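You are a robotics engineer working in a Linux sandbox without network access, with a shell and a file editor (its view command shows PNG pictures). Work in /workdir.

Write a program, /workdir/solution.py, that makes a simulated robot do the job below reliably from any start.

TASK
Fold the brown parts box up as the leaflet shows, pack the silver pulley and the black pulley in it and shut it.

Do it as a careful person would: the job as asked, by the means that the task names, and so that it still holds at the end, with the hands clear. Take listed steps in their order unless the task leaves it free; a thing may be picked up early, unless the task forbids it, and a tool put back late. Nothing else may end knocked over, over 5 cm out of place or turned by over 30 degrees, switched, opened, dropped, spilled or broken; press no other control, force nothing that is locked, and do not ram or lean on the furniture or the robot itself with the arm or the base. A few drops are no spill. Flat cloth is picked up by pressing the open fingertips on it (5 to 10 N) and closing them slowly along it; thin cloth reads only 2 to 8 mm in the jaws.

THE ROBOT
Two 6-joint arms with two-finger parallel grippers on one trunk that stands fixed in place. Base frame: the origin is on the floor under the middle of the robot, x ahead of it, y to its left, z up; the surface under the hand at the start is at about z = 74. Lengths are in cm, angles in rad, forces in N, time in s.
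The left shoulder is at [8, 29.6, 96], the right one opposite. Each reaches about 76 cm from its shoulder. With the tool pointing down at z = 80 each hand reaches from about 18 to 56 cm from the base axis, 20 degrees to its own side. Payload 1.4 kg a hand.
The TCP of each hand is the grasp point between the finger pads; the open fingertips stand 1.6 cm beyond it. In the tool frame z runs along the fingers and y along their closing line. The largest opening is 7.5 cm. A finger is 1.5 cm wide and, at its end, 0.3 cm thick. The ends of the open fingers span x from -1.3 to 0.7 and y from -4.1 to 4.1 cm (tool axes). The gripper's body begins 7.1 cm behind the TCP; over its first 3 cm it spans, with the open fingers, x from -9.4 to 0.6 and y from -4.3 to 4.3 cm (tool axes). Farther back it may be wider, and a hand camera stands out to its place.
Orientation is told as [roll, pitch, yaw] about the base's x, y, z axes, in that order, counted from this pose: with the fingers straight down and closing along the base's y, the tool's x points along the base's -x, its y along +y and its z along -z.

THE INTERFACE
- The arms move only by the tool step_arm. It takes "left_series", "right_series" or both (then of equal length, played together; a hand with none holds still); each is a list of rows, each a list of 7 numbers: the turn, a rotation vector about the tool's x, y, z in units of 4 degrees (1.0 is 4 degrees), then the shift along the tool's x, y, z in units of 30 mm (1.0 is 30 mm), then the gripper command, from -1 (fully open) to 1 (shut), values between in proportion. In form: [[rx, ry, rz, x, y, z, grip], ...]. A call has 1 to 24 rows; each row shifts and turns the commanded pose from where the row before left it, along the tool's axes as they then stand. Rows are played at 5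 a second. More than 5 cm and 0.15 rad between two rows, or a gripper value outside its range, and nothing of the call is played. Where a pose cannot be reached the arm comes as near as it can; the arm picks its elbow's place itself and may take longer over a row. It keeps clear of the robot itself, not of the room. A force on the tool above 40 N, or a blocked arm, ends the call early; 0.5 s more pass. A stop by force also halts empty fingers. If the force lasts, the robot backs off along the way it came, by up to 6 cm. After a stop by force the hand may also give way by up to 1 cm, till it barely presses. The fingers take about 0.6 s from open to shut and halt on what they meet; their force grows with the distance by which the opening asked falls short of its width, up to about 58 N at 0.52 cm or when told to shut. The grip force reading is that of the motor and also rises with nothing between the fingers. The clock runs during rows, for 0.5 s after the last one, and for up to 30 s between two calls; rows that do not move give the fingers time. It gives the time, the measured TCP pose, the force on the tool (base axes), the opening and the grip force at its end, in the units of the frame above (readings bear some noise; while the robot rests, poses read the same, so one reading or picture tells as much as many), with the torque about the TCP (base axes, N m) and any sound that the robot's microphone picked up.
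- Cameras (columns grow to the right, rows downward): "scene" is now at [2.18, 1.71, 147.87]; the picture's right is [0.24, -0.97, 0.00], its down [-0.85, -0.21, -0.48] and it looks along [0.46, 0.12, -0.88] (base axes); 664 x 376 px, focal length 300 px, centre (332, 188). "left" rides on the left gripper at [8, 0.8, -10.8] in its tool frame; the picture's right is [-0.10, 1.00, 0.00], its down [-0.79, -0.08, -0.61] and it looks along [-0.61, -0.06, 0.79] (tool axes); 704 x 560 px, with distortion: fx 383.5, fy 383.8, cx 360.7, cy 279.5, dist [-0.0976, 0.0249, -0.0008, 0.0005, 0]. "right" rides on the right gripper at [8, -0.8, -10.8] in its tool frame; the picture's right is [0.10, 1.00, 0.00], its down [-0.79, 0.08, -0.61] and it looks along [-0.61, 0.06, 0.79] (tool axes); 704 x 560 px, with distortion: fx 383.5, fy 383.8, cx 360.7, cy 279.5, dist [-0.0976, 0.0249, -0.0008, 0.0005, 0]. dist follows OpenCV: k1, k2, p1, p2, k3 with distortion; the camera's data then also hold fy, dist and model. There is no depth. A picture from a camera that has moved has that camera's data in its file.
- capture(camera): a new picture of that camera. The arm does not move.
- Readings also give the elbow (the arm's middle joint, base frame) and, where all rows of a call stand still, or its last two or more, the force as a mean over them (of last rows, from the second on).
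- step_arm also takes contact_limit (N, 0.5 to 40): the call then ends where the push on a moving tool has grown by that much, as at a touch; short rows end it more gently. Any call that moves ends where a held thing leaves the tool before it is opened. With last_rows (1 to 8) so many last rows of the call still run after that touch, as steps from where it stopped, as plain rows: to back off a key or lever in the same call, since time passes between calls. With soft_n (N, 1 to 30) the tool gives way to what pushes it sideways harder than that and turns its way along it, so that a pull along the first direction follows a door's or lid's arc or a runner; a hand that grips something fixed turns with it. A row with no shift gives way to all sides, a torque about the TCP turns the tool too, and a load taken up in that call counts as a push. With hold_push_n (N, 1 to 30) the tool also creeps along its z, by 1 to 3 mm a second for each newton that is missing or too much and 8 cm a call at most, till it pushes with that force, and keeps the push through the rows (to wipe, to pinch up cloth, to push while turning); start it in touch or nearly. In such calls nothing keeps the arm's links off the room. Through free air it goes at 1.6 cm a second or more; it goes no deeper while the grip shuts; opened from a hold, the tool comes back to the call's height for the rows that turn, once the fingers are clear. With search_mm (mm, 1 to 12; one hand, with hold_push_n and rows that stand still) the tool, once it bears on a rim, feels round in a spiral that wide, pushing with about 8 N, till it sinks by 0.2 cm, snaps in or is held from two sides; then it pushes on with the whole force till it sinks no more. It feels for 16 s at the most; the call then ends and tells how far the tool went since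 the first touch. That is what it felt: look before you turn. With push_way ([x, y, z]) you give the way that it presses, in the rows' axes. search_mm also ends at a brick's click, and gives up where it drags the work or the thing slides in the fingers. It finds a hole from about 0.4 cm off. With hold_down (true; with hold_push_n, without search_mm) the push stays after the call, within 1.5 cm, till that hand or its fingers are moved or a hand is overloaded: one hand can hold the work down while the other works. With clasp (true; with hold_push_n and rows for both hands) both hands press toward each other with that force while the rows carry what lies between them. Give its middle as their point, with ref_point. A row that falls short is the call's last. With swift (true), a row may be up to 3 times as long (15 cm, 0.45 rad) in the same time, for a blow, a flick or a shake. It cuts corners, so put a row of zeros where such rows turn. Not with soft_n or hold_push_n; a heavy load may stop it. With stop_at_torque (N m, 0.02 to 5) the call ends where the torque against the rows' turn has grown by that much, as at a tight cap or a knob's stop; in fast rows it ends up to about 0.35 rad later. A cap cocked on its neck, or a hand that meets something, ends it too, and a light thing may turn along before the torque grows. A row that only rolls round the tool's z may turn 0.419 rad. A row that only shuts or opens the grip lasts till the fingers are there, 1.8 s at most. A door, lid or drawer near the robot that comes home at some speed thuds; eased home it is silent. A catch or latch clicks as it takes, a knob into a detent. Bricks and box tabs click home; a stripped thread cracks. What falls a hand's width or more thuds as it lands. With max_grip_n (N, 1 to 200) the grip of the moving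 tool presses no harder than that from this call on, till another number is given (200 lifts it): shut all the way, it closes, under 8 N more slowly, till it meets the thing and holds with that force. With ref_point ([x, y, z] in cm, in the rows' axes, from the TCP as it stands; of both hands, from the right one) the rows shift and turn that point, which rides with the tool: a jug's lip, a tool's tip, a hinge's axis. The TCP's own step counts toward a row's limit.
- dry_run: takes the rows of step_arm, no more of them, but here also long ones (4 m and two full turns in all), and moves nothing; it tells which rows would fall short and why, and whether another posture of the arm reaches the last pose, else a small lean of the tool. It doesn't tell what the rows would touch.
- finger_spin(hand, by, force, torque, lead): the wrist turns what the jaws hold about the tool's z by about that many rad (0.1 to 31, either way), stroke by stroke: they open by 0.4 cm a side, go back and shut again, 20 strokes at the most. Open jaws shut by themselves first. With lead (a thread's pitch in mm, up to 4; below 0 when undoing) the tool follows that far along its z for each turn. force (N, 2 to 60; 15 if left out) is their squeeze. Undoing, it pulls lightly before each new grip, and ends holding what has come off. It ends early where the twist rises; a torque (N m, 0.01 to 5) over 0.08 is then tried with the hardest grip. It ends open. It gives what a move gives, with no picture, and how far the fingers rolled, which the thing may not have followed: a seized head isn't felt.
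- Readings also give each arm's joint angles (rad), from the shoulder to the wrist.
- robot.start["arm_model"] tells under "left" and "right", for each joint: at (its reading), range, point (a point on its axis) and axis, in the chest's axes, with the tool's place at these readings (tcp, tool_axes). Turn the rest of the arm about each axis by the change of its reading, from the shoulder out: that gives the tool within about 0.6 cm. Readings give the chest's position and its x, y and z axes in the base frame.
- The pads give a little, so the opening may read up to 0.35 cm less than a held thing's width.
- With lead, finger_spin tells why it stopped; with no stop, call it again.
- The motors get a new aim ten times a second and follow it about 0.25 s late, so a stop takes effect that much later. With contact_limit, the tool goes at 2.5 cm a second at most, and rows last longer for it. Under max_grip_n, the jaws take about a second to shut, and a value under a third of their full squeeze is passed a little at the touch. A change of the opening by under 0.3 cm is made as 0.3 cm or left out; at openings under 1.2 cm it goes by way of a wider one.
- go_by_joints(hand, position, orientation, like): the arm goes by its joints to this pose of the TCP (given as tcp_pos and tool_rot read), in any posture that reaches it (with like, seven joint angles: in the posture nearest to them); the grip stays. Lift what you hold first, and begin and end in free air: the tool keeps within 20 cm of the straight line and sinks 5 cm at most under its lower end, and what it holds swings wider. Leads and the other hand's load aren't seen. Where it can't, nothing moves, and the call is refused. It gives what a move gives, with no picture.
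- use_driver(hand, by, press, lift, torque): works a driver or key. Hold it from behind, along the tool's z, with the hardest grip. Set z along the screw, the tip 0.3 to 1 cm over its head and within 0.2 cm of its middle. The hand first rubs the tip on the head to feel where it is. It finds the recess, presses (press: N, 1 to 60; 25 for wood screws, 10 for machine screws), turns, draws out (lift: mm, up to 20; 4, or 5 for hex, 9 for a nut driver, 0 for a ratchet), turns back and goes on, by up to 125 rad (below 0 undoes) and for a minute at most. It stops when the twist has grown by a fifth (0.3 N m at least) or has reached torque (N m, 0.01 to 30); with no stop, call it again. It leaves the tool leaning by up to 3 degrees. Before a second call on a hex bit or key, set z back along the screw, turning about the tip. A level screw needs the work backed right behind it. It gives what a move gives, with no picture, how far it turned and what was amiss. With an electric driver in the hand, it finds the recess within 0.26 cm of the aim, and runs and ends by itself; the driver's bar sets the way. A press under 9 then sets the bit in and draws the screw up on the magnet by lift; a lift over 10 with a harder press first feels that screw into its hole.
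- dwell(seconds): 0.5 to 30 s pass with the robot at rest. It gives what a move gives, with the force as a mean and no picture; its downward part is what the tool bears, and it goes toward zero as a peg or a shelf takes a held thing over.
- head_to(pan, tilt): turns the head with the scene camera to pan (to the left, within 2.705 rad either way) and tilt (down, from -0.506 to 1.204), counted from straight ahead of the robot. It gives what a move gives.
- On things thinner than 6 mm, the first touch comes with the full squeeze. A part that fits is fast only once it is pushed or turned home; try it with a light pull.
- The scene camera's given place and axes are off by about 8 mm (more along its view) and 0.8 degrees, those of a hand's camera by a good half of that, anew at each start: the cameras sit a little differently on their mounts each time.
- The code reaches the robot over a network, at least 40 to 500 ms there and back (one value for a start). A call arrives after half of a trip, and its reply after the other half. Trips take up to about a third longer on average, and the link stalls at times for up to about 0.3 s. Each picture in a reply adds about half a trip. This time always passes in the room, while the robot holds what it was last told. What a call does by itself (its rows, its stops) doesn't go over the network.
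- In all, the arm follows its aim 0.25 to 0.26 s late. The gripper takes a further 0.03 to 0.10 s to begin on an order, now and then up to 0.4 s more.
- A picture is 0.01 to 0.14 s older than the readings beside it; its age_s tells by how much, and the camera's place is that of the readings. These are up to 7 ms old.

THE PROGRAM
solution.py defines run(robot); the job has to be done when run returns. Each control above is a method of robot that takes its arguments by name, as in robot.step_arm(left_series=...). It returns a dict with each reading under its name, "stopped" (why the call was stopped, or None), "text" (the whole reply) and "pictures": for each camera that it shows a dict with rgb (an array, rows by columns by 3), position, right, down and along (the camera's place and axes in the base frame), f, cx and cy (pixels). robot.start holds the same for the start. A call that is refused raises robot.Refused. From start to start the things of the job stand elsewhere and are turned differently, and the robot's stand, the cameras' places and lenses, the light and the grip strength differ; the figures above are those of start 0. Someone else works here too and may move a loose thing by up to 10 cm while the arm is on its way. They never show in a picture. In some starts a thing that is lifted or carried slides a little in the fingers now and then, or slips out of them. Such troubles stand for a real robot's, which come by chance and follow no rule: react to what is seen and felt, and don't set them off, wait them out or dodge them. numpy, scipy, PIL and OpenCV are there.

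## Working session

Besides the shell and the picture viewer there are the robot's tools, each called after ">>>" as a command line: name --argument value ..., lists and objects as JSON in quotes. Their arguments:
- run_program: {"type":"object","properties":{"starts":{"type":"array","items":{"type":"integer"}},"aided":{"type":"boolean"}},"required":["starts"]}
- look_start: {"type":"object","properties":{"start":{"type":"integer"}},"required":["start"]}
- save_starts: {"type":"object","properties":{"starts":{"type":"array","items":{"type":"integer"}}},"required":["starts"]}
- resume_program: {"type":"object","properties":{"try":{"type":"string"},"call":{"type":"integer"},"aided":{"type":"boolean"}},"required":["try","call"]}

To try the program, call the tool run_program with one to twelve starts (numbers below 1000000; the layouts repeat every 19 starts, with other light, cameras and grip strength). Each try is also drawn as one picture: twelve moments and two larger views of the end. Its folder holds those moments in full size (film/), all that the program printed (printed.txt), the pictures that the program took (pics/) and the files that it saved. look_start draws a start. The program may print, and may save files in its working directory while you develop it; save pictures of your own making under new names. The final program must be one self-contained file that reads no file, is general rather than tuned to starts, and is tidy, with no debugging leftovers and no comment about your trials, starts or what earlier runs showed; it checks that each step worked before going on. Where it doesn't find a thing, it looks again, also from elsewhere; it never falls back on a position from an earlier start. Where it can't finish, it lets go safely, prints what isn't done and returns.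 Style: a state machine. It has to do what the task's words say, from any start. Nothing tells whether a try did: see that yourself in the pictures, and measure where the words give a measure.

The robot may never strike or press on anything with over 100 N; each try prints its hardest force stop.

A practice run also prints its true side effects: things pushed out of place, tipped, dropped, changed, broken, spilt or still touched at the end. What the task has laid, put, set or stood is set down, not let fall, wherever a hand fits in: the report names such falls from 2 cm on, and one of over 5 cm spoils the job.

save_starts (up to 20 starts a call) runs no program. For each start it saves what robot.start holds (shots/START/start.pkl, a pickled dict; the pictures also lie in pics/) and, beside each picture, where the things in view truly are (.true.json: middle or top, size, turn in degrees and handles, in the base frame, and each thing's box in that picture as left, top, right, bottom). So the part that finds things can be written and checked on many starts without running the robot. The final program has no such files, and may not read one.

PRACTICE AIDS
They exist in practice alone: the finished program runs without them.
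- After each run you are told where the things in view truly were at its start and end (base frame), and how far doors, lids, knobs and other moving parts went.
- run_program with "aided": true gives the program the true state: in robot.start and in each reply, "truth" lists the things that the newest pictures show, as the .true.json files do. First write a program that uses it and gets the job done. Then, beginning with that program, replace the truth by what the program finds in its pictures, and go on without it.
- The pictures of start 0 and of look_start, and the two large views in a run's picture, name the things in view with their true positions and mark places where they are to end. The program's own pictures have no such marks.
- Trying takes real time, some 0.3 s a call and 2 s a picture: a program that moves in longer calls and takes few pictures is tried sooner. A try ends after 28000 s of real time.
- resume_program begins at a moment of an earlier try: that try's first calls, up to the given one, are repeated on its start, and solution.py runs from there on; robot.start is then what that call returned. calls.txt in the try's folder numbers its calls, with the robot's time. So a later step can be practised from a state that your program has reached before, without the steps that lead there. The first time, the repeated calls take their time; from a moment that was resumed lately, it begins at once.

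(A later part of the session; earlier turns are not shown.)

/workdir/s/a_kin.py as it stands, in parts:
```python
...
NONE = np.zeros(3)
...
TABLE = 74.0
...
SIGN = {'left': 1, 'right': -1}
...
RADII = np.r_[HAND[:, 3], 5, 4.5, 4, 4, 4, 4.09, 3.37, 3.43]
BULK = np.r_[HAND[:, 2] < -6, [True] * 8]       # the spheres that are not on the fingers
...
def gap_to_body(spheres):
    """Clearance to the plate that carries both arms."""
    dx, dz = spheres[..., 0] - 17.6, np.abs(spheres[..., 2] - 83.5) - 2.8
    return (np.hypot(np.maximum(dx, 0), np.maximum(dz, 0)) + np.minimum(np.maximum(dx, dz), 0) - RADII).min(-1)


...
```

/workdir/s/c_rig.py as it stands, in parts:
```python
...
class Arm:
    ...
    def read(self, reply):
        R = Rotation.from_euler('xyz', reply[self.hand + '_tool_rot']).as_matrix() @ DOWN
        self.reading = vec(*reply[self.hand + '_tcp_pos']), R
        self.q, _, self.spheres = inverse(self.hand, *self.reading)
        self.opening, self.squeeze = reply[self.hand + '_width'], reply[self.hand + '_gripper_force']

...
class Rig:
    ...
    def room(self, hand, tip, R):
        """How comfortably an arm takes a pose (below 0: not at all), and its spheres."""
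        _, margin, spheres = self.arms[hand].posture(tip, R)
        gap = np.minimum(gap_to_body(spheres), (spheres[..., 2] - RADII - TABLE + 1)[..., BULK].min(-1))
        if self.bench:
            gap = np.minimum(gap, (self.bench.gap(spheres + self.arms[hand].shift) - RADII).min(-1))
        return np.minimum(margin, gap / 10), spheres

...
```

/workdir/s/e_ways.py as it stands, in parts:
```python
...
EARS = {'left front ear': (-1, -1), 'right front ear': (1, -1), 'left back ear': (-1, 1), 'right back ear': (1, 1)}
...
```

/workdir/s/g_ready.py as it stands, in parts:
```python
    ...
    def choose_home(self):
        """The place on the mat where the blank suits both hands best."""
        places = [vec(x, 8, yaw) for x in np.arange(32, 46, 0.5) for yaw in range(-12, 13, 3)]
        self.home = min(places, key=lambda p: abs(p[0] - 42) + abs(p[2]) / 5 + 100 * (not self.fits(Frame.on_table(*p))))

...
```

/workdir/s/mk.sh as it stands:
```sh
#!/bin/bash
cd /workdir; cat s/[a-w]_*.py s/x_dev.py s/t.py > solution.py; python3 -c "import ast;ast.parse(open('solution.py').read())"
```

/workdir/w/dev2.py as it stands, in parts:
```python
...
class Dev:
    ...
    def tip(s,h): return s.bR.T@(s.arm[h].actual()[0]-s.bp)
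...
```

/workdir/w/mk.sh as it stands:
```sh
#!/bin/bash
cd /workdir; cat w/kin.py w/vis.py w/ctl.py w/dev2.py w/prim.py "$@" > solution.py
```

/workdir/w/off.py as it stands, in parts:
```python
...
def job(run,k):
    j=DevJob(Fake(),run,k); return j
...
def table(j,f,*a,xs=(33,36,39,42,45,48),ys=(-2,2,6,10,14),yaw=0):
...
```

```bash
cd /workdir; python3 - <<'E'
s=open('s/c_rig.py').read()
s=s.replace("""        gap = np.minimum(gap_to_body(spheres), (spheres[..., 2] - RADII - TABLE + 1)[..., BULK].min(-1))
        if self.bench:
            gap = np.minimum(gap, (self.bench.gap(spheres + self.arms[hand].shift) - RADII).min(-1))
""","""        # A pose under the table stands for a hand that presses on it.
        held_up = spheres + self.arms[hand].shift + Z * np.maximum(TABLE - tip[..., None, 2:], 0)
        gap = np.minimum(gap_to_body(spheres), (held_up[..., 2] - RADII - TABLE + 1)[..., BULK].min(-1))
        if self.bench:
            gap = np.minimum(gap, (self.bench.gap(held_up) - RADII).min(-1))
""")
open('s/c_rig.py','w').write(s)
s=open('s/g_ready.py').read()
s=s.replace("abs(p[0] - 42)","abs(p[0] - 40)")
open('s/g_ready.py','w').write(s)
E
cat > w/e.py <<'E'
exec(open('/workdir/w/off.py').read())
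j=job('124_start9',49); j.rig.bench=None
for h in SIGN: j.arms[h].shift=NONE
xs=(32,34,36,38,40,42,44,46)
for n in ('right side','left side'): table(j,'bite',n,xs=xs,ys=(2,8,14))
j.angles.update({'left side':20,'right side':20})
for n in ('right side','left side'): table(j,'bear_on',n,22,xs=xs,ys=(2,8,14))
j.angles.update({'left side':80,'right side':80})
for n in EARS: table(j,'fold_ear',n,150,xs=xs,ys=(2,8,14))
E
python3 w/e.py; sh s/mk.sh
```

```text
bite ('right side',) yaw 0
2 [ 0.22  0.22  0.22  0.17  0.17  0.12  0.1  -0.01]
8 [0.22 0.22 0.22 0.22 0.22 0.17 0.18 0.1 ]
14 [0.22 0.22 0.22 0.22 0.22 0.22 0.22 0.13]
bite ('left side',) yaw 0
2 [ -inf  -inf  0.17  0.15  0.12  0.11 -0.09 -0.23]
8 [-inf -inf 0.21 0.17 0.12 0.11 0.11 0.02]
14 [-inf -inf 0.21 0.21 0.17 0.14 0.11 0.02]
bear_on ('right side', 22) yaw 0
2 [ 0.16  0.16  0.1  -0.04 -0.01 -0.03  -inf  -inf]
8 [ 0.18  0.16  0.16  0.12  0.12  0.12 -0.09  -inf]
14 [ 0.18  0.16  0.16  0.15  0.12  0.12 -0.04  -inf]
bear_on ('left side', 22) yaw 0
2 [ -inf  -inf  -inf  -inf -0.12  0.12  0.15  0.15]
8 [ -inf  -inf  -inf  -inf -0.12  0.12  0.18  0.18]
14 [ -inf  -inf  -inf  -inf -0.01  0.11  0.18  0.18]
fold_ear ('left front ear', 150) yaw 0
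2 [ -inf -0.65 -0.19 -0.05 -0.   -0.    0.1   0.11]
8 [ -inf -0.65 -0.19 -0.08 -0.03  0.02  0.06  0.1 ]
14 [ -inf -0.65 -0.31 -0.17 -0.11  0.05  0.05  0.05]
fold_ear ('right front ear', 150) yaw 0
2 [ 0.2   0.15  0.15  0.15  0.14  0.07 -0.01 -0.01]
8 [ 0.15  0.15  0.15  0.15  0.08 -0.01 -0.02 -0.13]
14 [ 0.15  0.15  0.12 -0.01 -0.01 -0.07 -0.77  -inf]
fold_ear ('left back ear', 150) yaw 0
2 [ -inf -0.42 -0.19 -0.05 -0.    0.04  0.1   0.12]
8 [ -inf -0.66 -0.19 -0.05  0.08  0.09  0.1   0.11]
14 [ -inf -0.66 -0.19 -0.05  0.09  0.11  0.19  0.21]
fold_ear ('right back ear', 150) yaw 0
2 [ 0.2   0.17  0.15  0.15  0.15  0.12 -0.01 -0.01]
8 [ 0.2   0.18  0.15  0.15  0.15  0.12  0.05 -0.01]
14 [ 0.18  0.17  0.15  0.15  0.15  0.12  0.04 -0.01]
```

>>> run_program --starts '[6,7,9,0]' --aided true

```text
start 6: the program ran to its end; ended at 208 s after 92 calls; force stops 0; side effects: none; picture: runs/125_start6/film.png
truly, at the start (base frame, cm): brown parts box middle [34.8, 3.3, 74.1], turned -19.0 degrees; silver pulley middle [51.8, -10.0, 75.3], turned 134.0 degrees; brown parts box inside top [34.9, 3.5, 74.3], turned -19.0 degrees; black pulley middle [29.3, -18.9, 75.3], turned 109.0 degrees; brown parts box left back ear middle [27.6, 16.4, 74.1], turned to 0.0 degrees (shut 90.0, open 0.0); brown parts box back wall middle [38.1, 12.9, 74.1], turned to -0.0 degrees (shut 90.0, open 0.0); brown parts box left side middle [24.3, 6.9, 74.1], turned to 0.0 degrees (shut 90.0, open 0.0); brown parts box left lid wing middle [31.7, 25.5, 74.1], turned to 0.0 degrees (shut 90.0, open 0.0); brown parts box lid middle [41.2, 22.0, 74.1], turned to 0.0 degrees (shut 90.0, open 0.0); brown parts box inner wall middle [30.1, -10.5, 74.1], turned to 0.0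 degrees (shut 90.0, open 0.0); brown parts box right back ear middle [48.6, 9.3, 74.1], turned to 0.0 degrees (shut 90.0, open 0.0); brown parts box left front ear middle [21.0, -2.8, 74.1], turned to 0.0 degrees (shut 90.0, open 0.0); brown parts box wall top middle [30.8, -8.4, 74.1], turned to 0.0 degrees (shut 90.0, open 0.0); brown parts box front wall middle [31.6, -6.3, 74.1], turned to -0.0 degrees (shut 90.0, open 0.0); brown parts box right side middle [45.3, -0.3, 74.1], turned to 0.0 degrees (shut 90.0, open 0.0); brown parts box right lid wing middle [50.9, 19.0, 74.1], turned to 0.0 degrees (shut 90.0, open 0.0)
truly, at the end (base frame, cm): brown parts box middle [34.8, 3.3, 74.1], turned -19.0 degrees; silver pulley middle [46.2, -11.2, 76.7], turned 78.0 degrees; brown parts box inside top [34.9, 3.5, 74.3], turned -19.0 degrees; black pulley middle [30.1, -27.0, 75.3], turned 109.0 degrees; brown parts box right front ear middle [42.0, -9.9, 74.1], turned to 0.0 degrees (shut 90.0, open 0.0); brown parts box right side middle [45.3, -0.3, 74.1], turned to 0.0 degrees (shut 90.0, open 0.0); brown parts box front wall middle [31.6, -6.3, 74.1], turned to -0.0 degrees (shut 90.0, open 0.0); brown parts box wall top middle [30.8, -8.4, 74.1], turned to 0.0 degrees (shut 90.0, open 0.0); brown parts box inner wall middle [30.1, -10.5, 74.1], turned to 0.0 degrees (shut 90.0, open 0.0); brown parts box right back ear middle [48.6, 9.3, 74.1], turned to 0.0 degrees (shut 90.0, open 0.0); brown parts box back wall middle [38.1, 12.9, 74.1], turned to -0.0 degrees (shut 90.0, open 0.0); brown parts box left front ear middle [21.0, -2.8, 74.1], turned to 0.0 degrees (shut 90.0, open 0.0); brown parts box left side middle [24.3, 6.9, 74.1], turned to 0.0 degrees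 (shut 90.0, open 0.0); brown parts box left lid wing middle [31.7, 25.5, 74.1], turned to 0.0 degrees (shut 90.0, open 0.0); brown parts box right lid wing middle [50.9, 19.0, 74.1], turned to 0.0 degrees (shut 90.0, open 0.0); leaflet middle [71.7, 10.3, 87.3], turned -97.0 degrees
truly, parts that move: brown parts box left back ear turns from 90 (shut) to 0 (open) degrees: 0 at the start, 0 to 0 on the way, 0 at the end; brown parts box back wall turns from 90 (shut) to 0 (open) degrees: -0 at the start, -0 to -0 on the way, -0 at the end; brown parts box left side turns from 90 (shut) to 0 (open) degrees: 0 at the start, 0 to 0 on the way, 0 at the end; brown parts box left lid wing turns from 90 (shut) to 0 (open) degrees: 0 at the start, 0 to 0 on the way, 0 at the end; brown parts box lid turns from 90 (shut) to 0 (open) degrees: 0 at the start, 0 to 0 on the way, 0 at the end; brown parts box inner wall turns from 90 (shut) to 0 (open) degrees: 0 at the start, 0 to 0 on the way, 0 at the end; brown parts box right back ear turns from 90 (shut) to 0 (open) degrees: 0 at the start, 0 to 0 on the way, 0 at the end; brown parts box left front ear turns from 90 (shut) to 0 (open) degrees: 0 at the start, 0 to 0 on the way, 0 at the end

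start 7: the program ran to its end; ended at 1092 s after 484 calls; force stops 3, the hardest at 40 N; side effects: pk box front is still touched; pk box roll is still touched; pk box inner is still touched; picture: runs/125_start7/film.png
truly, at the start (base frame, cm): brown parts box middle [42.1, 16.7, 74.1], turned 5.0 degrees; silver pulley middle [63.1, -7.9, 75.3], turned -171.0 degrees; brown parts box inside top [42.1, 16.8, 74.3], turned 5.0 degrees; black pulley middle [42.4, -9.2, 75.3], turned -85.0 degrees; brown parts box left back ear middle [30.3, 25.7, 74.1], turned to 0.0 degrees (shut 90.0, open 0.0); brown parts box left side middle [31.1, 15.7, 74.1], turned to 0.0 degrees (shut 90.0, open 0.0); brown parts box back wall middle [41.3, 26.8, 74.1], turned to -0.0 degrees (shut 90.0, open 0.0); brown parts box left lid wing middle [30.3, 35.7, 74.1], turned to 0.0 degrees (shut 90.0, open 0.0); brown parts box lid middle [40.5, 36.3, 74.1], turned to 0.0 degrees (shut 90.0, open 0.0); brown parts box left front ear middle [32.0, 5.5, 74.1], turned to 0.0 degrees (shut 90.0, open 0.0); brown parts box front wall middle [43.0, 6.6, 74.1], turned to -0.0 degrees (shut 90.0, open 0.0); brown parts box right back ear middle [52.3, 27.6, 74.1], turned to 0.0 degrees (shut 90.0, open 0.0); brown parts box wall top middle [43.2, 4.3, 74.1], turned to 0.0 degrees (shut 90.0, open 0.0); brown parts box right side middle [53.2, 17.6, 74.1], turned to 0.0 degrees (shut 90.0, open 0.0); brown parts box inner wall middle [43.4, 2.1, 74.1], turned to 0.0 degrees (shut 90.0, open 0.0); brown parts box right lid wing middle [50.6, 37.4, 74.1], turned to 0.0 degrees (shut 90.0, open 0.0)
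truly, at the end (base frame, cm): brown parts box middle [40.5, 13.0, 74.1], turned -5.0 degrees; silver pulley middle [48.7, -24.8, 75.3], turned 176.0 degrees; brown parts box inside top [40.6, 13.2, 74.3], turned -5.0 degrees; black pulley middle [36.5, -24.9, 75.3], turned -84.0 degrees; brown parts box front wall middle [39.6, 3.4, 75.4], turned to 40.4 degrees (shut 90.0, open 0.0); brown parts box wall top middle [39.5, 1.8, 77.0], turned to 40.6 degrees (shut 90.0, open 0.0); brown parts box inner wall middle [39.6, 3.0, 78.8], turned to 48.6 degrees (shut 90.0, open 0.0); brown parts box right front ear middle [46.9, 4.3, 76.5], turned to 85.3 degrees (shut 90.0, open 0.0); brown parts box left front ear middle [32.1, 4.9, 76.7], turned to 66.1 degrees (shut 90.0, open 0.0); brown parts box right side middle [50.0, 12.1, 76.1], turned to 79.1 degrees (shut 90.0, open 0.0); brown parts box left side middle [30.8, 13.9, 76.0], turned to 71.7 degrees (shut 90.0, open 0.0); brown parts box right back ear middle [48.6, 20.2, 76.5], turned to 88.0 degrees (shut 90.0, open 0.0); brown parts box left back ear middle [33.7, 21.8, 76.7], turned to 81.8 degrees (shut 90.0, open 0.0); brown parts box back wall middle [41.5, 23.1, 74.1], turned to -0.0 degrees (shut 90.0, open 0.0); brown parts box lid middle [42.4, 32.6, 74.1], turned to -0.0 degrees (shut 90.0, open 0.0); brown parts box right lid wing middle [52.5, 31.9, 74.2], turned to 0.1 degrees (shut 90.0, open 0.0)
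truly, parts that move: brown parts box left back ear turns from 90 (shut) to 0 (open) degrees: 0 at the start, -78.9 to 138.8 on the way, 81.8 at the end; brown parts box left side turns from 90 (shut) to 0 (open) degrees: 0 at the start, 0 to 161 on the way, 71.7 at the end; brown parts box back wall turns from 90 (shut) to 0 (open) degrees: -0 at the start, -1.8 to 1.3 on the way, -0 at the end; brown parts box left lid wing turns from 90 (shut) to 0 (open) degrees: 0 at the start, 0 to 0.1 on the way, 0.1 at the end; brown parts box lid turns from 90 (shut) to 0 (open) degrees: 0 at the start, -0.2 to 1.1 on the way, -0 at the end; brown parts box left front ear turns from 90 (shut) to 0 (open) degrees: 0 at the start, -78.9 to 94.8 on the way, 66.1 at the end; brown parts box front wall turns from 90 (shut) to 0 (open) degrees: -0 at the start, -2.1 to 43.9 on the way, 40.4 at the end; brown parts box right back ear turns from 90 (shut) to 0 (open) degrees: 0 at the start, -7.2 to 149.1 on the way, 88 at the end

start 9: the program ran to its end; ended at 469 s after 209 calls; force stops 0; side effects: pk box is still touched; pk box right side is still touched; picture: runs/125_start9/film.png
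truly, at the start (base frame, cm): brown parts box middle [41.4, 28.2, 74.1], turned -21.0 degrees; silver pulley middle [54.1, -6.5, 75.3], turned -109.0 degrees; brown parts box inside top [41.4, 28.4, 74.3], turned -21.0 degrees; black pulley middle [30.1, -6.8, 75.3], turned 94.0 degrees; brown parts box left side middle [31.0, 32.1, 74.1], turned to 0.0 degrees (shut 90.0, open 0.0); brown parts box left front ear middle [27.4, 22.5, 74.1], turned to 0.0 degrees (shut 90.0, open 0.0); brown parts box left back ear middle [34.5, 41.5, 74.1], turned to 0.0 degrees (shut 90.0, open 0.0); brown parts box front wall middle [37.8, 18.7, 74.1], turned to -0.0 degrees (shut 90.0, open 0.0); brown parts box wall top middle [37.0, 16.6, 74.1], turned to 0.0 degrees (shut 90.0, open 0.0); brown parts box inner wall middle [36.2, 14.5, 74.1], turned to 0.0 degrees (shut 90.0, open 0.0); brown parts box back wall middle [44.9, 37.7, 74.1], turned to -0.0 degrees (shut 90.0, open 0.0); brown parts box left lid wing middle [38.9, 50.5, 74.1], turned to 0.0 degrees (shut 90.0, open 0.0); brown parts box right side middle [51.8, 24.3, 74.1], turned to 0.0 degrees (shut 90.0, open 0.0); brown parts box right front ear middle [48.1, 14.7, 74.1], turned to 0.0 degrees (shut 90.0, open 0.0); brown parts box lid middle [48.3, 46.7, 74.1], turned to 0.0 degrees (shut 90.0, open 0.0); brown parts box right back ear middle [55.3, 33.7, 74.1], turned to 0.0 degrees (shut 90.0, open 0.0)
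truly, at the end (base frame, cm): brown parts box middle [38.5, 8.2, 74.1], turned -3.0 degrees; brown parts box inside top [38.5, 8.4, 74.3], turned -3.0 degrees; brown parts box right side middle [46.2, 7.8, 75.5], turned to 138.1 degrees (shut 90.0, open 0.0); brown parts box front wall middle [37.9, -1.9, 74.2], turned to 0.2 degrees (shut 90.0, open 0.0); brown parts box right back ear middle [47.0, 17.8, 75.7], turned to -7.9 degrees (shut 90.0, open 0.0); brown parts box left side middle [27.4, 8.9, 74.2], turned to 0.0 degrees (shut 90.0, open 0.0); brown parts box wall top middle [37.8, -4.2, 74.2], turned to -0.0 degrees (shut 90.0, open 0.0); brown parts box left front ear middle [26.8, -1.4, 74.2], turned to 0.2 degrees (shut 90.0, open 0.0); brown parts box inner wall middle [37.7, -6.4, 74.2], turned to -0.0 degrees (shut 90.0, open 0.0); brown parts box back wall middle [39.1, 18.3, 74.1], turned to 0.0 degrees (shut 90.0, open 0.0); brown parts box right front ear middle [45.8, -2.4, 75.7], turned to -7.9 degrees (shut 90.0, open 0.0); brown parts box left back ear middle [28.0, 18.9, 74.2], turned to 0.0 degrees (shut 90.0, open 0.0); brown parts box right lid wing middle [49.8, 27.6, 74.2], turned to 0.1 degrees (shut 90.0, open 0.0); brown parts box lid middle [39.6, 27.9, 74.1], turned to -0.0 degrees (shut 90.0, open 0.0); brown parts box left lid wing middle [29.5, 28.8, 74.2], turned to 0.0 degrees (shut 90.0, open 0.0); leaflet middle [70.8, 16.6, 87.3], turned -85.0 degrees
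truly, parts that move: brown parts box left side turns from 90 (shut) to 0 (open) degrees: 0 at the start, 0 to 0 on the way, 0 at the end; brown parts box left front ear turns from 90 (shut) to 0 (open) degrees: 0 at the start, 0 to 0.2 on the way, 0.2 at the end; brown parts box left back ear turns from 90 (shut) to 0 (open) degrees: 0 at the start, 0 to 0.1 on the way, 0 at the end; brown parts box front wall turns from 90 (shut) to 0 (open) degrees: -0 at the start, -0 to 0.2 on the way, 0.2 at the end; brown parts box wall top turns from 90 (shut) to 0 (open) degrees: 0 at the start, 0 to 0 on the way, -0 at the end; brown parts box inner wall turns from 90 (shut) to 0 (open) degrees: 0 at the start, 0 to 0 on the way, -0 at the end; brown parts box back wall turns from 90 (shut) to 0 (open) degrees: -0 at the start, -0 to -0 on the way, 0 at the end; brown parts box left lid wing turns from 90 (shut) to 0 (open) degrees: 0 at the start, 0 to 0 on the way, 0 at the end

start 0: the program ran to its end; ended at 421 s after 185 calls; force stops 0; side effects: pk box is still touched; picture: runs/125_start0/film.png
truly, at the start (base frame, cm): brown parts box middle [35.1, 22.4, 74.1], turned 32.0 degrees; silver pulley middle [33.2, -6.5, 75.3], turned 21.0 degrees; brown parts box inside top [35.0, 22.6, 74.3], turned 32.0 degrees; black pulley middle [49.2, -12.2, 75.3], turned -178.0 degrees; brown parts box back wall middle [29.7, 31.0, 74.1], turned to -0.0 degrees (shut 90.0, open 0.0); brown parts box left side middle [25.6, 16.6, 74.1], turned to 0.0 degrees (shut 90.0, open 0.0); brown parts box left back ear middle [20.4, 25.2, 74.1], turned to 0.0 degrees (shut 90.0, open 0.0); brown parts box front wall middle [40.4, 13.8, 74.1], turned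 to -0.0 degrees (shut 90.0, open 0.0); brown parts box right side middle [44.5, 28.3, 74.1], turned to 0.0 degrees (shut 90.0, open 0.0); brown parts box right back ear middle [39.2, 36.8, 74.1], turned to 0.0 degrees (shut 90.0, open 0.0); brown parts box wall top middle [41.6, 11.9, 74.1], turned to 0.0 degrees (shut 90.0, open 0.0); brown parts box left front ear middle [31.0, 7.9, 74.1], turned to 0.0 degrees (shut 90.0, open 0.0); brown parts box lid middle [24.7, 39.2, 74.1], turned to 0.0 degrees (shut 90.0, open 0.0); brown parts box left lid wing middle [15.9, 34.1, 74.1], turned to 0.0 degrees (shut 90.0, open 0.0); brown parts box inner wall middle [42.8, 10.0, 74.1], turned to 0.0 degrees (shut 90.0, open 0.0); brown parts box right front ear middle [49.9, 19.6, 74.1], turned to 0.0 degrees (shut 90.0, open 0.0)
truly, at the end (base frame, cm): brown parts box middle [39.1, 7.4, 74.1], turned 3.0 degrees; silver pulley middle [43.1, -26.8, 75.3], turned 21.0 degrees; brown parts box inside top [39.1, 7.5, 74.3], turned 3.0 degrees; brown parts box left side middle [28.0, 6.9, 74.2], turned to 0.0 degrees (shut 90.0, open 0.0); brown parts box front wall middle [39.6, -2.8, 74.2], turned to 0.3 degrees (shut 90.0, open 0.0); brown parts box left front ear middle [28.5, -3.4, 74.2], turned to 0.0 degrees (shut 90.0, open 0.0); brown parts box wall top middle [39.7, -5.0, 74.2], turned to -0.0 degrees (shut 90.0, open 0.0); brown parts box inner wall middle [39.8, -7.3, 74.2], turned to -0.0 degrees (shut 90.0, open 0.0); brown parts box back wall middle [38.6, 17.5, 74.1], turned to 0.0 degrees (shut 90.0, open 0.0); brown parts box left back ear middle [27.6, 16.9, 74.2], turned to 0.0 degrees (shut 90.0, open 0.0); brown parts box right side middle [50.1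, 7.9, 74.7], turned to 15.7 degrees (shut 90.0, open 0.0); brown parts box right front ear middle [50.6, -2.4, 74.7], turned to 0.0 degrees (shut 90.0, open 0.0); brown parts box right back ear middle [49.6, 17.9, 74.7], turned to 0.1 degrees (shut 90.0, open 0.0); brown parts box lid middle [38.2, 27.1, 74.1], turned to -0.0 degrees (shut 90.0, open 0.0); brown parts box left lid wing middle [28.0, 26.9, 74.2], turned to 0.1 degrees (shut 90.0, open 0.0); brown parts box right lid wing middle [48.4, 27.8, 74.2], turned to 0.1 degrees (shut 90.0, open 0.0)
truly, parts that move: brown parts box back wall turns from 90 (shut) to 0 (open) degrees: -0 at the start, -0 to -0 on the way, 0 at the end; brown parts box left side turns from 90 (shut) to 0 (open) degrees: 0 at the start, 0 to 0 on the way, 0 at the end; brown parts box left back ear turns from 90 (shut) to 0 (open) degrees: 0 at the start, 0 to 0 on the way, 0 at the end; brown parts box front wall turns from 90 (shut) to 0 (open) degrees: -0 at the start, -0 to 0.3 on the way, 0.3 at the end; brown parts box right side turns from 90 (shut) to 0 (open) degrees: 0 at the start, 0 to 35.3 on the way, 15.7 at the end; brown parts box right back ear turns from 90 (shut) to 0 (open) degrees: 0 at the start, 0 to 0.1 on the way, 0.1 at the end; brown parts box wall top turns from 90 (shut) to 0 (open) degrees: 0 at the start, 0 to 0 on the way, -0 at the end; brown parts box left front ear turns from 90 (shut) to 0 (open) degrees: 0 at the start, 0 to 0 on the way, 0 at the end
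```

```bash
cd /workdir; for k in 6 9 0; do echo "== $k"; grep -v "sighting\|true box\|ring \|worth" runs/125_start$k/log.txt | tail -n +3 | cut -c1-170 | tail -32; done
```

```text
== 6
30 calibrated left 4.3 [ 0.4   0.12  0.45 -1.29  1.82 -0.24] [-0.73  1.14  0.38] 6 [0.   0.   0.02] 
50 calibrated right 3.5 [ 0.53  0.74 -0.75  2.78  2.14  0.21] [ 0.33  1.11 -0.02] 8 [0.   0.   0.01] 
MARK 50 > clear the pulleys away t=127  B(34.8,3.3,74.1,-19.0,0)
51 pulleys [array([51.5, -8.5]), array([ 28.5, -17.5])] 
51 grasp right [ 28.5 -17.5] [-0.26  0.97  0.  ] 0.22 
58 gripped 4.91 39.3 
58 put 0.22 [  5.66 -30.39   0.6 ] 
66 pulleys [array([ 29.5, -25.5]), array([51.5, -8.5])] 
66 grasp right [51.5 -8.5] [-0.26  0.97  0.  ] 0.22 
75 gripped 5.31 40.5 
75 put 0.22 [ 15.14 -30.32   0.6 ] 
   NOTE 77 stopped in row 5 (right hand): the held thing left the tool; the commanded pose is now the measured one
clear the pulleys away: the pulley is not in the fingers
MARK 80 setback t=181  B(34.8,3.3,74.1,-19.0,0)
84 pulleys [array([ 29.5, -25.5]), array([ 46., -10.])] 
84 grasp right [ 46. -10.] [-0.26  0.97  0.  ] 0.22 
clear the pulleys away: the pulley has moved
MARK 86 setback t=193  B(34.8,3.3,74.1,-19.0,0)
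90 pulleys [array([ 29.5, -25.5]), array([ 46., -10.])] 
90 grasp right [ 46. -10.] [-0.26  0.97  0.  ] 0.22 
clear the pulleys away: the pulley has moved
MARK 92 setback t=208  B(34.8,3.3,74.1,-19.0,0)
== 9
74 put 0.22 [ 20.21 -50.77   0.76] 
82 pulleys [array([ 42.5, -25.5]), array([ 30.5, -25.5])] 
MARK 82 > centre the blank t=182  B(41.4,28.2,74.1,-21.0,0)
82 home [40.  8.  0.] 
82 drag 1 False 0.22 {'left': array([0. , 0. , 0.3])} 
MARK 91 dragged t=205  B(40.3,10.7,74.2,-14.0,0)
91 drag 1 True 0.2 {'right': array([ 0.  , -3.  ,  0.45]), 'left': array([ 0. , 20. ,  0.3])} 
MARK 104 dragged t=238  B(39.9,8.2,74.2,-4.0,0)
125 calibrated left 3.71 [ 0.16  0.26  0.07 -4.38 -0.23  4.56] [-1.78  1.07  0.43] 14 [0.01 0.01 0.02] 
147 calibrated right 4.8 [-0.35  0.83  0.27 -3.02  0.83  0.45] [-1.19  0.41  0.83] 14 [0.17 0.04 0.63] 
MARK 147 > raise the sides t=340  B(39.9,8.2,74.2,-4.0,0)
147 pinch right side left [9.15 4.   0.3 ] 0.0 
   NOTE 155 stopped in row 9 (left hand): the arm was blocked (hand on something outside); the commanded pose is now the measured one
raise the sides: the move was cut short (stopped in row 9 (left hand): the arm was blocked (hand on something outside); the commanded pose is now the measured one)
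MARK 155 setback t=359  B(38.8,8.2,74.2,-4.0,0)
  see 159 None [-0.09  0.37  0.  ] 441/0.77 LS=10 RS=6 BAD LS 10 true 0
159 pinch right side left [9.15 4.   0.3 ] 0.0 
167 held right side 0.0 RS=5 B(38.8,8.2,74.1,-4.0,0)
  see 170 left [ 0.    0.63 -0.07] 154/0.78 385/0.69 RS=7
MARK 170 right side t=395 RS=5 B(38.7,8.2,74.2,-4.0,0)
170 pinch right side left [9.15 4.   0.3 ] 0.0 
179 held right side 3.51 RS=39 B(38.6,8.2,74.1,-4.0,0)
  see 182 left [ 0.04  0.77 -0.11] 154/0.86 379/0.69 RS=19
MARK 182 right side t=422 RS=18 B(38.6,8.2,74.1,-4.0,0)
182 thumb left [9.15 1.5  0.15] 0.2 [-0.   -0.93  0.37] [-0.   -0.37 -0.93] [-3.   -4.    0.63] 
192 touch -0.0 -0.34 
   NOTE 208 left hand out of reach, approached as far as the arm can: row 5 (row 5: the arm would meet the other arm; short by 0.9 cm and 0.035 rad)
raise the sides: the move was cut short (out of reach)
MARK 208 setback t=467 RS=137 RFE=-5 RBE=-5 B(38.5,8.2,74.1,-3.0,0)
   NOTE 209 left hand out of reach, approached as far as the arm can: row 6 (row 6: the arm would meet the other arm; short by 1.3 cm and 0.0 rad)
raise the sides: the move was cut short (out of reach)
MARK 209 setback t=469 RS=138 RFE=-8 RBE=-8 B(38.5,8.2,74.1,-3.0,0)
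== 0
61 gripped 4.93 38.4 
61 put 0.22 [-29.85 -39.94   0.6 ] 
69 pulleys [array([ 30.5, -26. ]), array([32.5, -5.5])] 
69 grasp right [32.5 -5.5] [-0.5   0.87  0.  ] 0.22 
77 gripped 5.32 39.7 
77 put 0.22 [-19.53 -46.07   0.6 ] 
85 pulleys [array([ 30.5, -26. ]), array([ 42.5, -26. ])] 
MARK 85 > centre the blank t=181  B(35.1,22.4,74.1,32.0,0)
85 home [39.5  8.   0. ] 
85 drag 0.6 True 0.13 {'right': array([-3. , -2. ,  0.6]), 'left': array([ 0.  , 20.  ,  0.48])} 
MARK 99 dragged t=215  B(37.2,14.6,74.2,17.0,0)
99 drag 1 True 0.2 {'right': array([-3. , -2. ,  0.6]), 'left': array([ 0. , 20. ,  0.3])} 
MARK 112 dragged t=248  B(39.3,8.2,74.2,5.0,0)
112 drag 1 True 0.22 {'right': array([-3. , -2. ,  0.3]), 'left': array([ 0. , 20. ,  0.3])} 
MARK 125 dragged t=279  B(39.5,7.3,74.2,3.0,0)
146 calibrated left 4.8 [-0.42  0.65 -0.5   0.25 -2.14  3.06] [0.08 2.05 0.28] 10 [0.   0.   0.01] 
167 calibrated right 4.53 [-0.49  0.1   1.12  3.45  2.73 -2.02] [0.99 1.94 0.08] 13 [0.12 0.03 0.54] 
MARK 167 > raise the sides t=373  B(39.5,7.3,74.2,3.0,0)
167 pinch right side left [9.15 4.   0.3 ] 0.0 
176 held right side 3.56 RS=35 B(39.4,7.3,74.1,3.0,0)
  see 179 left [-0.19  1.28 -0.11] 241/0.86 342/0.77 RS=17
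MARK 179 right side t=403 RS=16 B(39.1,7.4,74.1,3.0,0)
179 thumb left [9.15 1.5  0.15] 0.2 [-0.   -0.93  0.37] [-0.   -0.37 -0.93] [-3.   -4.    0.63] 
   NOTE 183 right hand out of reach, approached as far as the arm can: row 11 (row 11: the arm would meet the robot's body; short by 1.6 cm and 0.052 rad)
raise the sides: the move was cut short (out of reach)
MARK 183 setback t=418 RS=16 B(39.1,7.4,74.1,3.0,0)
   NOTE 184 right hand out of reach, approached as far as the arm can: row 6 (row 6: the arm would meet the robot's body; short by 1.3 cm and 0.0 rad)
raise the sides: the move was cut short (out of reach)
MARK 184 setback t=419 RS=16 B(39.1,7.4,74.1,3.0,0)
   NOTE 185 right hand out of reach, approached as far as the arm can: row 6 (row 6: the arm would meet the robot's body; short by 1.3 cm and 0.0 rad)
raise the sides: the move was cut short (out of reach)
MARK 185 setback t=421 RS=16 B(39.1,7.4,74.1,3.0,0)
```

```bash
cd /workdir; grep -v "sighting\|true box\|ring \|worth" runs/125_start7/log.txt | sed -n '/raise the sides/,$p' | cut -c1-210
```

```text
MARK 151 > raise the sides t=343  B(41.6,9.2,74.2,0.0,0)
151 pinch right side left [9.15 4.   0.3 ] 0.0 
160 held right side 3.53 RS=36 B(41.6,9.2,74.1,0.0,0)
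  see 163 left [-0.16 -1.08 -0.24] 212/0.95 327/0.61 RS=18
MARK 163 right side t=374 RS=16 B(41.6,9.2,74.2,0.0,0)
163 thumb left [9.15 1.5  0.15] 0.2 [-0.   -0.93  0.37] [-0.   -0.37 -0.93] [-3.   -4.    0.63] 
173 touch -0.0 -0.49 
   NOTE 188 stopped in row 16 (left hand): the arm was blocked; the commanded pose is now the measured one
raise the sides: the move was cut short (stopped in row 16 (left hand): the arm was blocked; the commanded pose is now the measured one)
MARK 188 setback t=419 RS=119 RFE=-7 RBE=-7 B(41.4,9.2,74.1,1.0,0)
  see 195 None [-0.42 -0.91  0.  ] 518/0.69 LS=10 RS=73 BAD RBE -0 true -7 BAD LS 10 true 0 BAD RS 73 true 79
195 pinch left side left [-9.15  4.    0.3 ] 0.0 
  see 198 left [-0.44 -1.12 -0.15] 251/0.68 268/0.74 BAD RS 74 true 79 BAD RBE -0 true -7 BAD RFE -0 true -7
   NOTE 203 stopped in row 7 (left hand): the force on the tool passed its limit at 40 N (the readings are from after the stop); the commanded pose is now the measured one
raise the sides: the move was cut short (stopped in row 7 (left hand): the force on the tool passed its limit at 40 N (the readings are from after the stop); the commanded pose is now the measured one)
MARK 203 setback t=457 LS=6 RS=79 RFE=-7 RBE=-7 B(41.0,9.5,74.2,8.0,0)
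  see 207 None [-0.3  -0.89  0.  ] 518/0.67 LS=5 RS=73 BAD RBE -0 true -7 BAD RS 73 true 79
207 pinch left side left [-9.15 -2.    0.3 ] -12.0 
  see 210 left [-0.42 -1.2  -0.11] 212/0.81 254/0.66 BAD RBE -0 true -7
216 held left side 3.43 LS=44 RS=79 RFE=-7 RBE=-7 B(41.7,9.7,74.1,9.0,0)
  see 219 left [-0.37 -1.18 -0.03] 187/0.82 221/0.64 LS=22 BAD RBE -0 true -7
MARK 219 left side t=491 LS=21 RS=79 RFE=-7 RBE=-7 B(41.8,9.8,74.2,9.0,0)
219 thumb right [-9.15 -1.5   0.15] 0.05 [ 0.01 -0.99 -0.15] [ 0.15  0.15 -0.98] [3.   4.   0.58] 
  see 227 right [-0.31 -0.45  0.02] 126/0.81 333/0.57 BAD RBE -0 true -7
229 touch -0.68 -0.98 
249 held LS=161 RS=79 LFE=-79 RFE=-7 LBE=-79 RBE=-7 B(42.4,10.0,74.1,11.0,0)
254 held LS=97 RS=79 LFE=-45 RFE=-7 LBE=-45 RBE=-7 B(42.4,10.0,74.1,11.0,0)
  see 258 right [-0.08 -0.68 -0.1 ] 193/0.58 284/0.64 LS=98 LFE=-40 LBE=-30 BAD RBE -0 true -7 BAD LFE -40 true -45 BAD LBE -30 true -45
MARK 258 left side t=567 LS=96 RS=79 LFE=-45 RFE=-7 LBE=-45 RBE=-7 B(42.4,10.0,74.2,11.0,0)
MARK 258 > fold the ears t=567 LS=96 RS=79 LFE=-45 RFE=-7 LBE=-45 RBE=-7 B(42.4,10.0,74.2,11.0,0)
258 ear right left [-4.  14.   0.3] [ 0.3   0.3  -0.91] [ 0.05 -0.95 -0.3 ] [-0.2, 0.2, 0.8, 1.2] 0.3 0.14 
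  see 265 right [-0.3  -0.73 -0.05] 391/0.44 359/0.64 BAD RBE -0 true -7 BAD RS 75 true 79
273 held left front ear LS=95 LFE=95 RFE=-7 LBE=-45 RBE=-7 B(42.6,10.5,74.1,12.0,0)
  see 277 right [-0.48 -0.55 -0.11] 364/0.61 356/0.64 LFE=98 BAD RBE -0 true -7
MARK 277 left front ear t=616 LS=95 LFE=95 RFE=-7 LBE=-45 RBE=-7 B(42.6,10.5,74.2,12.0,0)
277 relocate the right front ear -0.35 [41.5  5.   0. ] 0.08 
277 drag 1 True 0.2 {'right': array([-3.  , -2.  ,  0.45]), 'left': array([ 0. , 20. ,  0.3])} 
  see 294 None [-0.17 -0.92  0.  ] 490/0.74 BAD RBE -0 true -7
MARK 294 dragged t=663 LS=95 LBE=-45 RBE=-7 B(42.0,6.5,74.2,4.0,0)
294 relocate the right front ear -0.03 [41.5  5.   0. ] 0.09 
294 relocate the right front ear -0.03 [41.5  5.   0. ] 0.09 
294 ear right left [-4.  14.   0.3] [ 0.3   0.3  -0.91] [-0.85  0.52 -0.11] [1.1, 0.6, -0.2, -0.7] 0 0.25 
  see 301 right [ 0.12 -1.17 -0.77] 153/0.63 429/0.68 BAD RBE -0 true -7
309 held right front ear LS=95 RS=73 LFE=95 RFE=150 LBE=-45 RBE=-7 B(42.0,6.5,74.1,4.0,0)
  see 313 right [-0.23 -1.14 -0.18] 171/0.48 423/0.65 RFE=90 BAD LFE 99 true 95 BAD RBE -0 true -7
MARK 313 right front ear t=707 LS=95 RS=73 LFE=95 RFE=90 LBE=-45 RBE=-7 B(42.0,6.5,74.2,4.0,0)
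313 ear left right [  4.  -12.    0.3] [ 0.17 -0.17 -0.97] [-0.51 -0.86  0.06] [0.6, -0.1, -0.2, 0.0] 0 0.13 
  see 320 left [-0.09 -0.79 -0.08] 351/0.46 279/0.71 BAD RBE -0 true -7
328 held left back ear LS=92 RS=73 LFE=55 RFE=90 LBE=139 RBE=-7 B(42.3,5.7,74.2,3.0,0)
  see 332 left [-0.01 -0.64 -0.14] 332/0.59 422/0.73 LBE=81 BAD RBE -0 true -7 BAD LFE 98 true 55
MARK 332 left back ear t=753 LS=92 RS=73 LFE=55 RFE=90 LBE=82 RBE=-7 B(42.3,5.8,74.2,3.0,0)
332 ear left right [ -4.  -12.    0.3] [-0.   -0.42 -0.91] [-0.87 -0.45  0.21] [0.6, 0.0, -0.6, -0.4] 0 0.13 
  see 339 left [-0.02 -0.66 -0.27] 207/0.32 403/0.64 BAD RBE -0 true -7
347 held right back ear LS=92 RS=73 LFE=55 RFE=90 RBE=149 B(42.3,5.6,74.2,3.0,0)
  see 351 left [ 0.04 -0.72 -0.18] 251/0.49 405/0.68 RBE=92
MARK 351 right back ear t=799 LS=92 RS=73 LFE=55 RFE=90 RBE=89 B(42.3,5.6,74.2,3.0,0)
358 held left side LS=91 RS=73 LFE=55 RFE=90 RBE=89 B(42.3,5.5,74.2,3.0,0)
  see 361 left [-0.54 -0.98  0.03] 257/0.62 154/0.73 LS=95 BAD LS 95 true 91
  see 364 left [-0.2  -1.09 -0.18] 436/0.42 427/0.47 BAD LBE 75 true 82
367 held right side LS=91 RS=92 LFE=55 RFE=90 LBE=82 RBE=89 B(42.0,5.5,74.2,3.0,0)
  see 370 left [ 0.79 -0.5   0.73] 350/0.40 424/0.44 RS=96 BAD RS 96 true 79
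MARK 370 > bend the hem t=835 LS=91 RS=79 LFE=55 RFE=90 LBE=82 RBE=89 B(41.6,5.5,74.2,3.0,0)
370 pinch inner wall left [ -3.   -12.73   0.3 ] -12.0 
379 held inner wall 3.23 LS=91 RS=79 LFE=55 RFE=90 RBE=89 WT=4 IW=33 B(41.6,5.4,74.2,3.0,0)
  see 382 left [ 0.21 -0.96 -0.06] 238/0.51 171/0.74 IW=18 WT=-4 BAD RFE 84 true 90
MARK 382 inner wall t=866 LS=91 RS=79 LFE=55 RFE=90 RBE=89 IW=15 B(41.6,5.5,74.2,3.0,0)
382 pinch inner wall left [ -3.   -12.73   0.3 ] -12.0 
389 held inner wall LS=91 RS=79 LFE=55 RFE=89 RBE=88 WT=12 IW=48 B(41.7,6.5,74.2,2.0,0)
  see 392 left [ 0.06 -1.08 -0.18] 249/0.53 202/0.68 IW=-3 WT=24 BAD RFE 83 true 89
MARK 392 inner wall t=890 LS=91 RS=79 LFE=55 RFE=89 RBE=88 IW=25 B(41.8,6.7,74.2,2.0,0)
392 pinch inner wall left [ -3.   -12.73   0.3 ] -12.0 
  see 395 left [ 0.12 -1.14 -0.05] 365/0.34 251/0.51 BAD RFE 83 true 89
399 held inner wall LS=91 RS=79 LFE=55 RFE=89 RBE=88 WT=9 IW=91 B(41.8,6.9,74.2,2.0,0)
  see 402 left [ 0.11 -1.11  0.02] 336/0.40 265/0.49 IW=52 WT=1 BAD RFE 83 true 89
MARK 402 inner wall t=916 LS=91 RS=79 LFE=55 RFE=89 RBE=88 IW=52 B(41.8,6.9,74.2,2.0,0)
402 pinch inner wall left [ -3.   -12.73   0.3 ] -12.0 
  see 405 left [ 0.07 -1.14 -0.05] 348/0.43 280/0.49 BAD RFE 82 true 89
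418 held inner wall 0.46 LS=92 RS=79 LFE=66 RFE=89 RBE=88 WT=68 IW=66 B(41.7,6.3,74.2,3.0,0)
  see 422 left [ 0.09 -1.03  0.03] 235/0.32 296/0.40 IW=8 WT=18 BAD WT 18 true 39 BAD IW 8 true 53
MARK 422 > close the front t=964 LS=92 RS=79 LFE=55 RFE=89 RBE=88 WT=39 IW=53 B(41.6,7.0,74.2,3.0,0)
422 pinch front wall left [-3.   -8.16  0.3 ] 0.0 
   NOTE 429 stopped in row 2 (left hand): the force on the tool passed its limit at 40 N (the readings are from after the stop); the commanded pose is now the measured one
close the front: the move was cut short (stopped in row 2 (left hand): the force on the tool passed its limit at 40 N (the readings are from after the stop); the commanded pose is now the measured one)
MARK 429 setback t=975 LS=92 RS=79 LFE=55 RFE=89 LBE=82 RBE=88 WT=39 IW=53 B(41.5,7.4,74.2,2.0,0)
  see 433 None [-0.13 -0.89  0.  ] 647/0.55 FW=-0 IW=58 WT=29
433 pinch front wall left [ 0.   -8.16  0.3 ] 0.0 
  see 436 left [ 0.19 -0.85 -0.36] 428/0.20 413/0.41 BAD WT 29 true 39 BAD IW 58 true 53
441 held front wall 2.77 LS=88 RS=79 LFE=90 RFE=103 RBE=88 FW=33 WT=89 IW=36 B(41.5,8.6,74.2,2.0,0)
  see 444 left [-0.11 -0.99 -0.05] 342/0.27 363/0.60 FW=6 BAD WT 37 true 47 BAD IW 52 true 50
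MARK 444 front wall t=1011 LS=88 RS=79 LFE=55 RFE=90 RBE=88 FW=7 WT=47 IW=50 B(41.5,9.9,74.2,2.0,0)
444 pinch front wall left [ 0.   -8.16  0.3 ] 0.0 
452 held front wall 3.66 LS=86 RS=79 LFE=84 RFE=102 RBE=88 FW=43 WT=80 IW=38 B(41.5,9.7,74.2,2.0,0)
  see 455 left [-0.06 -0.94 -0.19] 352/0.28 373/0.58 FW=-2 BAD FW -2 true 16 BAD LFE 59 true 67 BAD RFE 95 true 90 BAD WT 48 true 47 BAD IW 51 true 46
MARK 455 front wall t=1033 LS=86 RS=79 LFE=67 RFE=90 RBE=88 FW=16 WT=47 IW=46 B(41.5,10.1,74.2,2.0,0)
455 clamp right -4 [-0.87  0.   -0.5 ] [4.2  1.   0.62] [-0.5   0.76 -0.41] [-0.   -0.47 -0.88] 
   NOTE 469 stopped in row 8 (right hand): the arm was blocked; the commanded pose is now the measured one
close the front: the move was cut short (stopped in row 8 (right hand): the arm was blocked; the commanded pose is now the measured one)
MARK 469 setback t=1059 LS=77 RS=79 LFE=66 RFE=90 RBE=88 FW=33 WT=14 IW=100 B(40.7,11.0,74.2,-4.0,0)
  see 477 None [-0.06 -1.09  0.  ] 496/0.65 FW=2 IW=29 WT=62 BAD LFE 69 true 56
477 pinch front wall left [ 1.5  -8.16  0.3 ] 0.0 
  see 480 left [-0.08 -1.05 -0.1 ] 358/0.39 300/0.49 BAD FW 2 true 22 BAD RFE 95 true 90 BAD WT 63 true 23 BAD IW 30 true 57
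   NOTE 484 stopped in row 1 (left hand): the force on the tool passed its limit at 40 N (the readings are from after the stop); the commanded pose is now the measured one
close the front: the move was cut short (stopped in row 1 (left hand): the force on the tool passed its limit at 40 N (the readings are from after the stop); the commanded pose is now the measured one)
MARK 484 setback t=1092 LS=72 RS=79 LFE=66 RFE=85 LBE=82 RBE=88 FW=39 WT=42 IW=51 B(40.5,13.0,74.1,-5.0,0)
```

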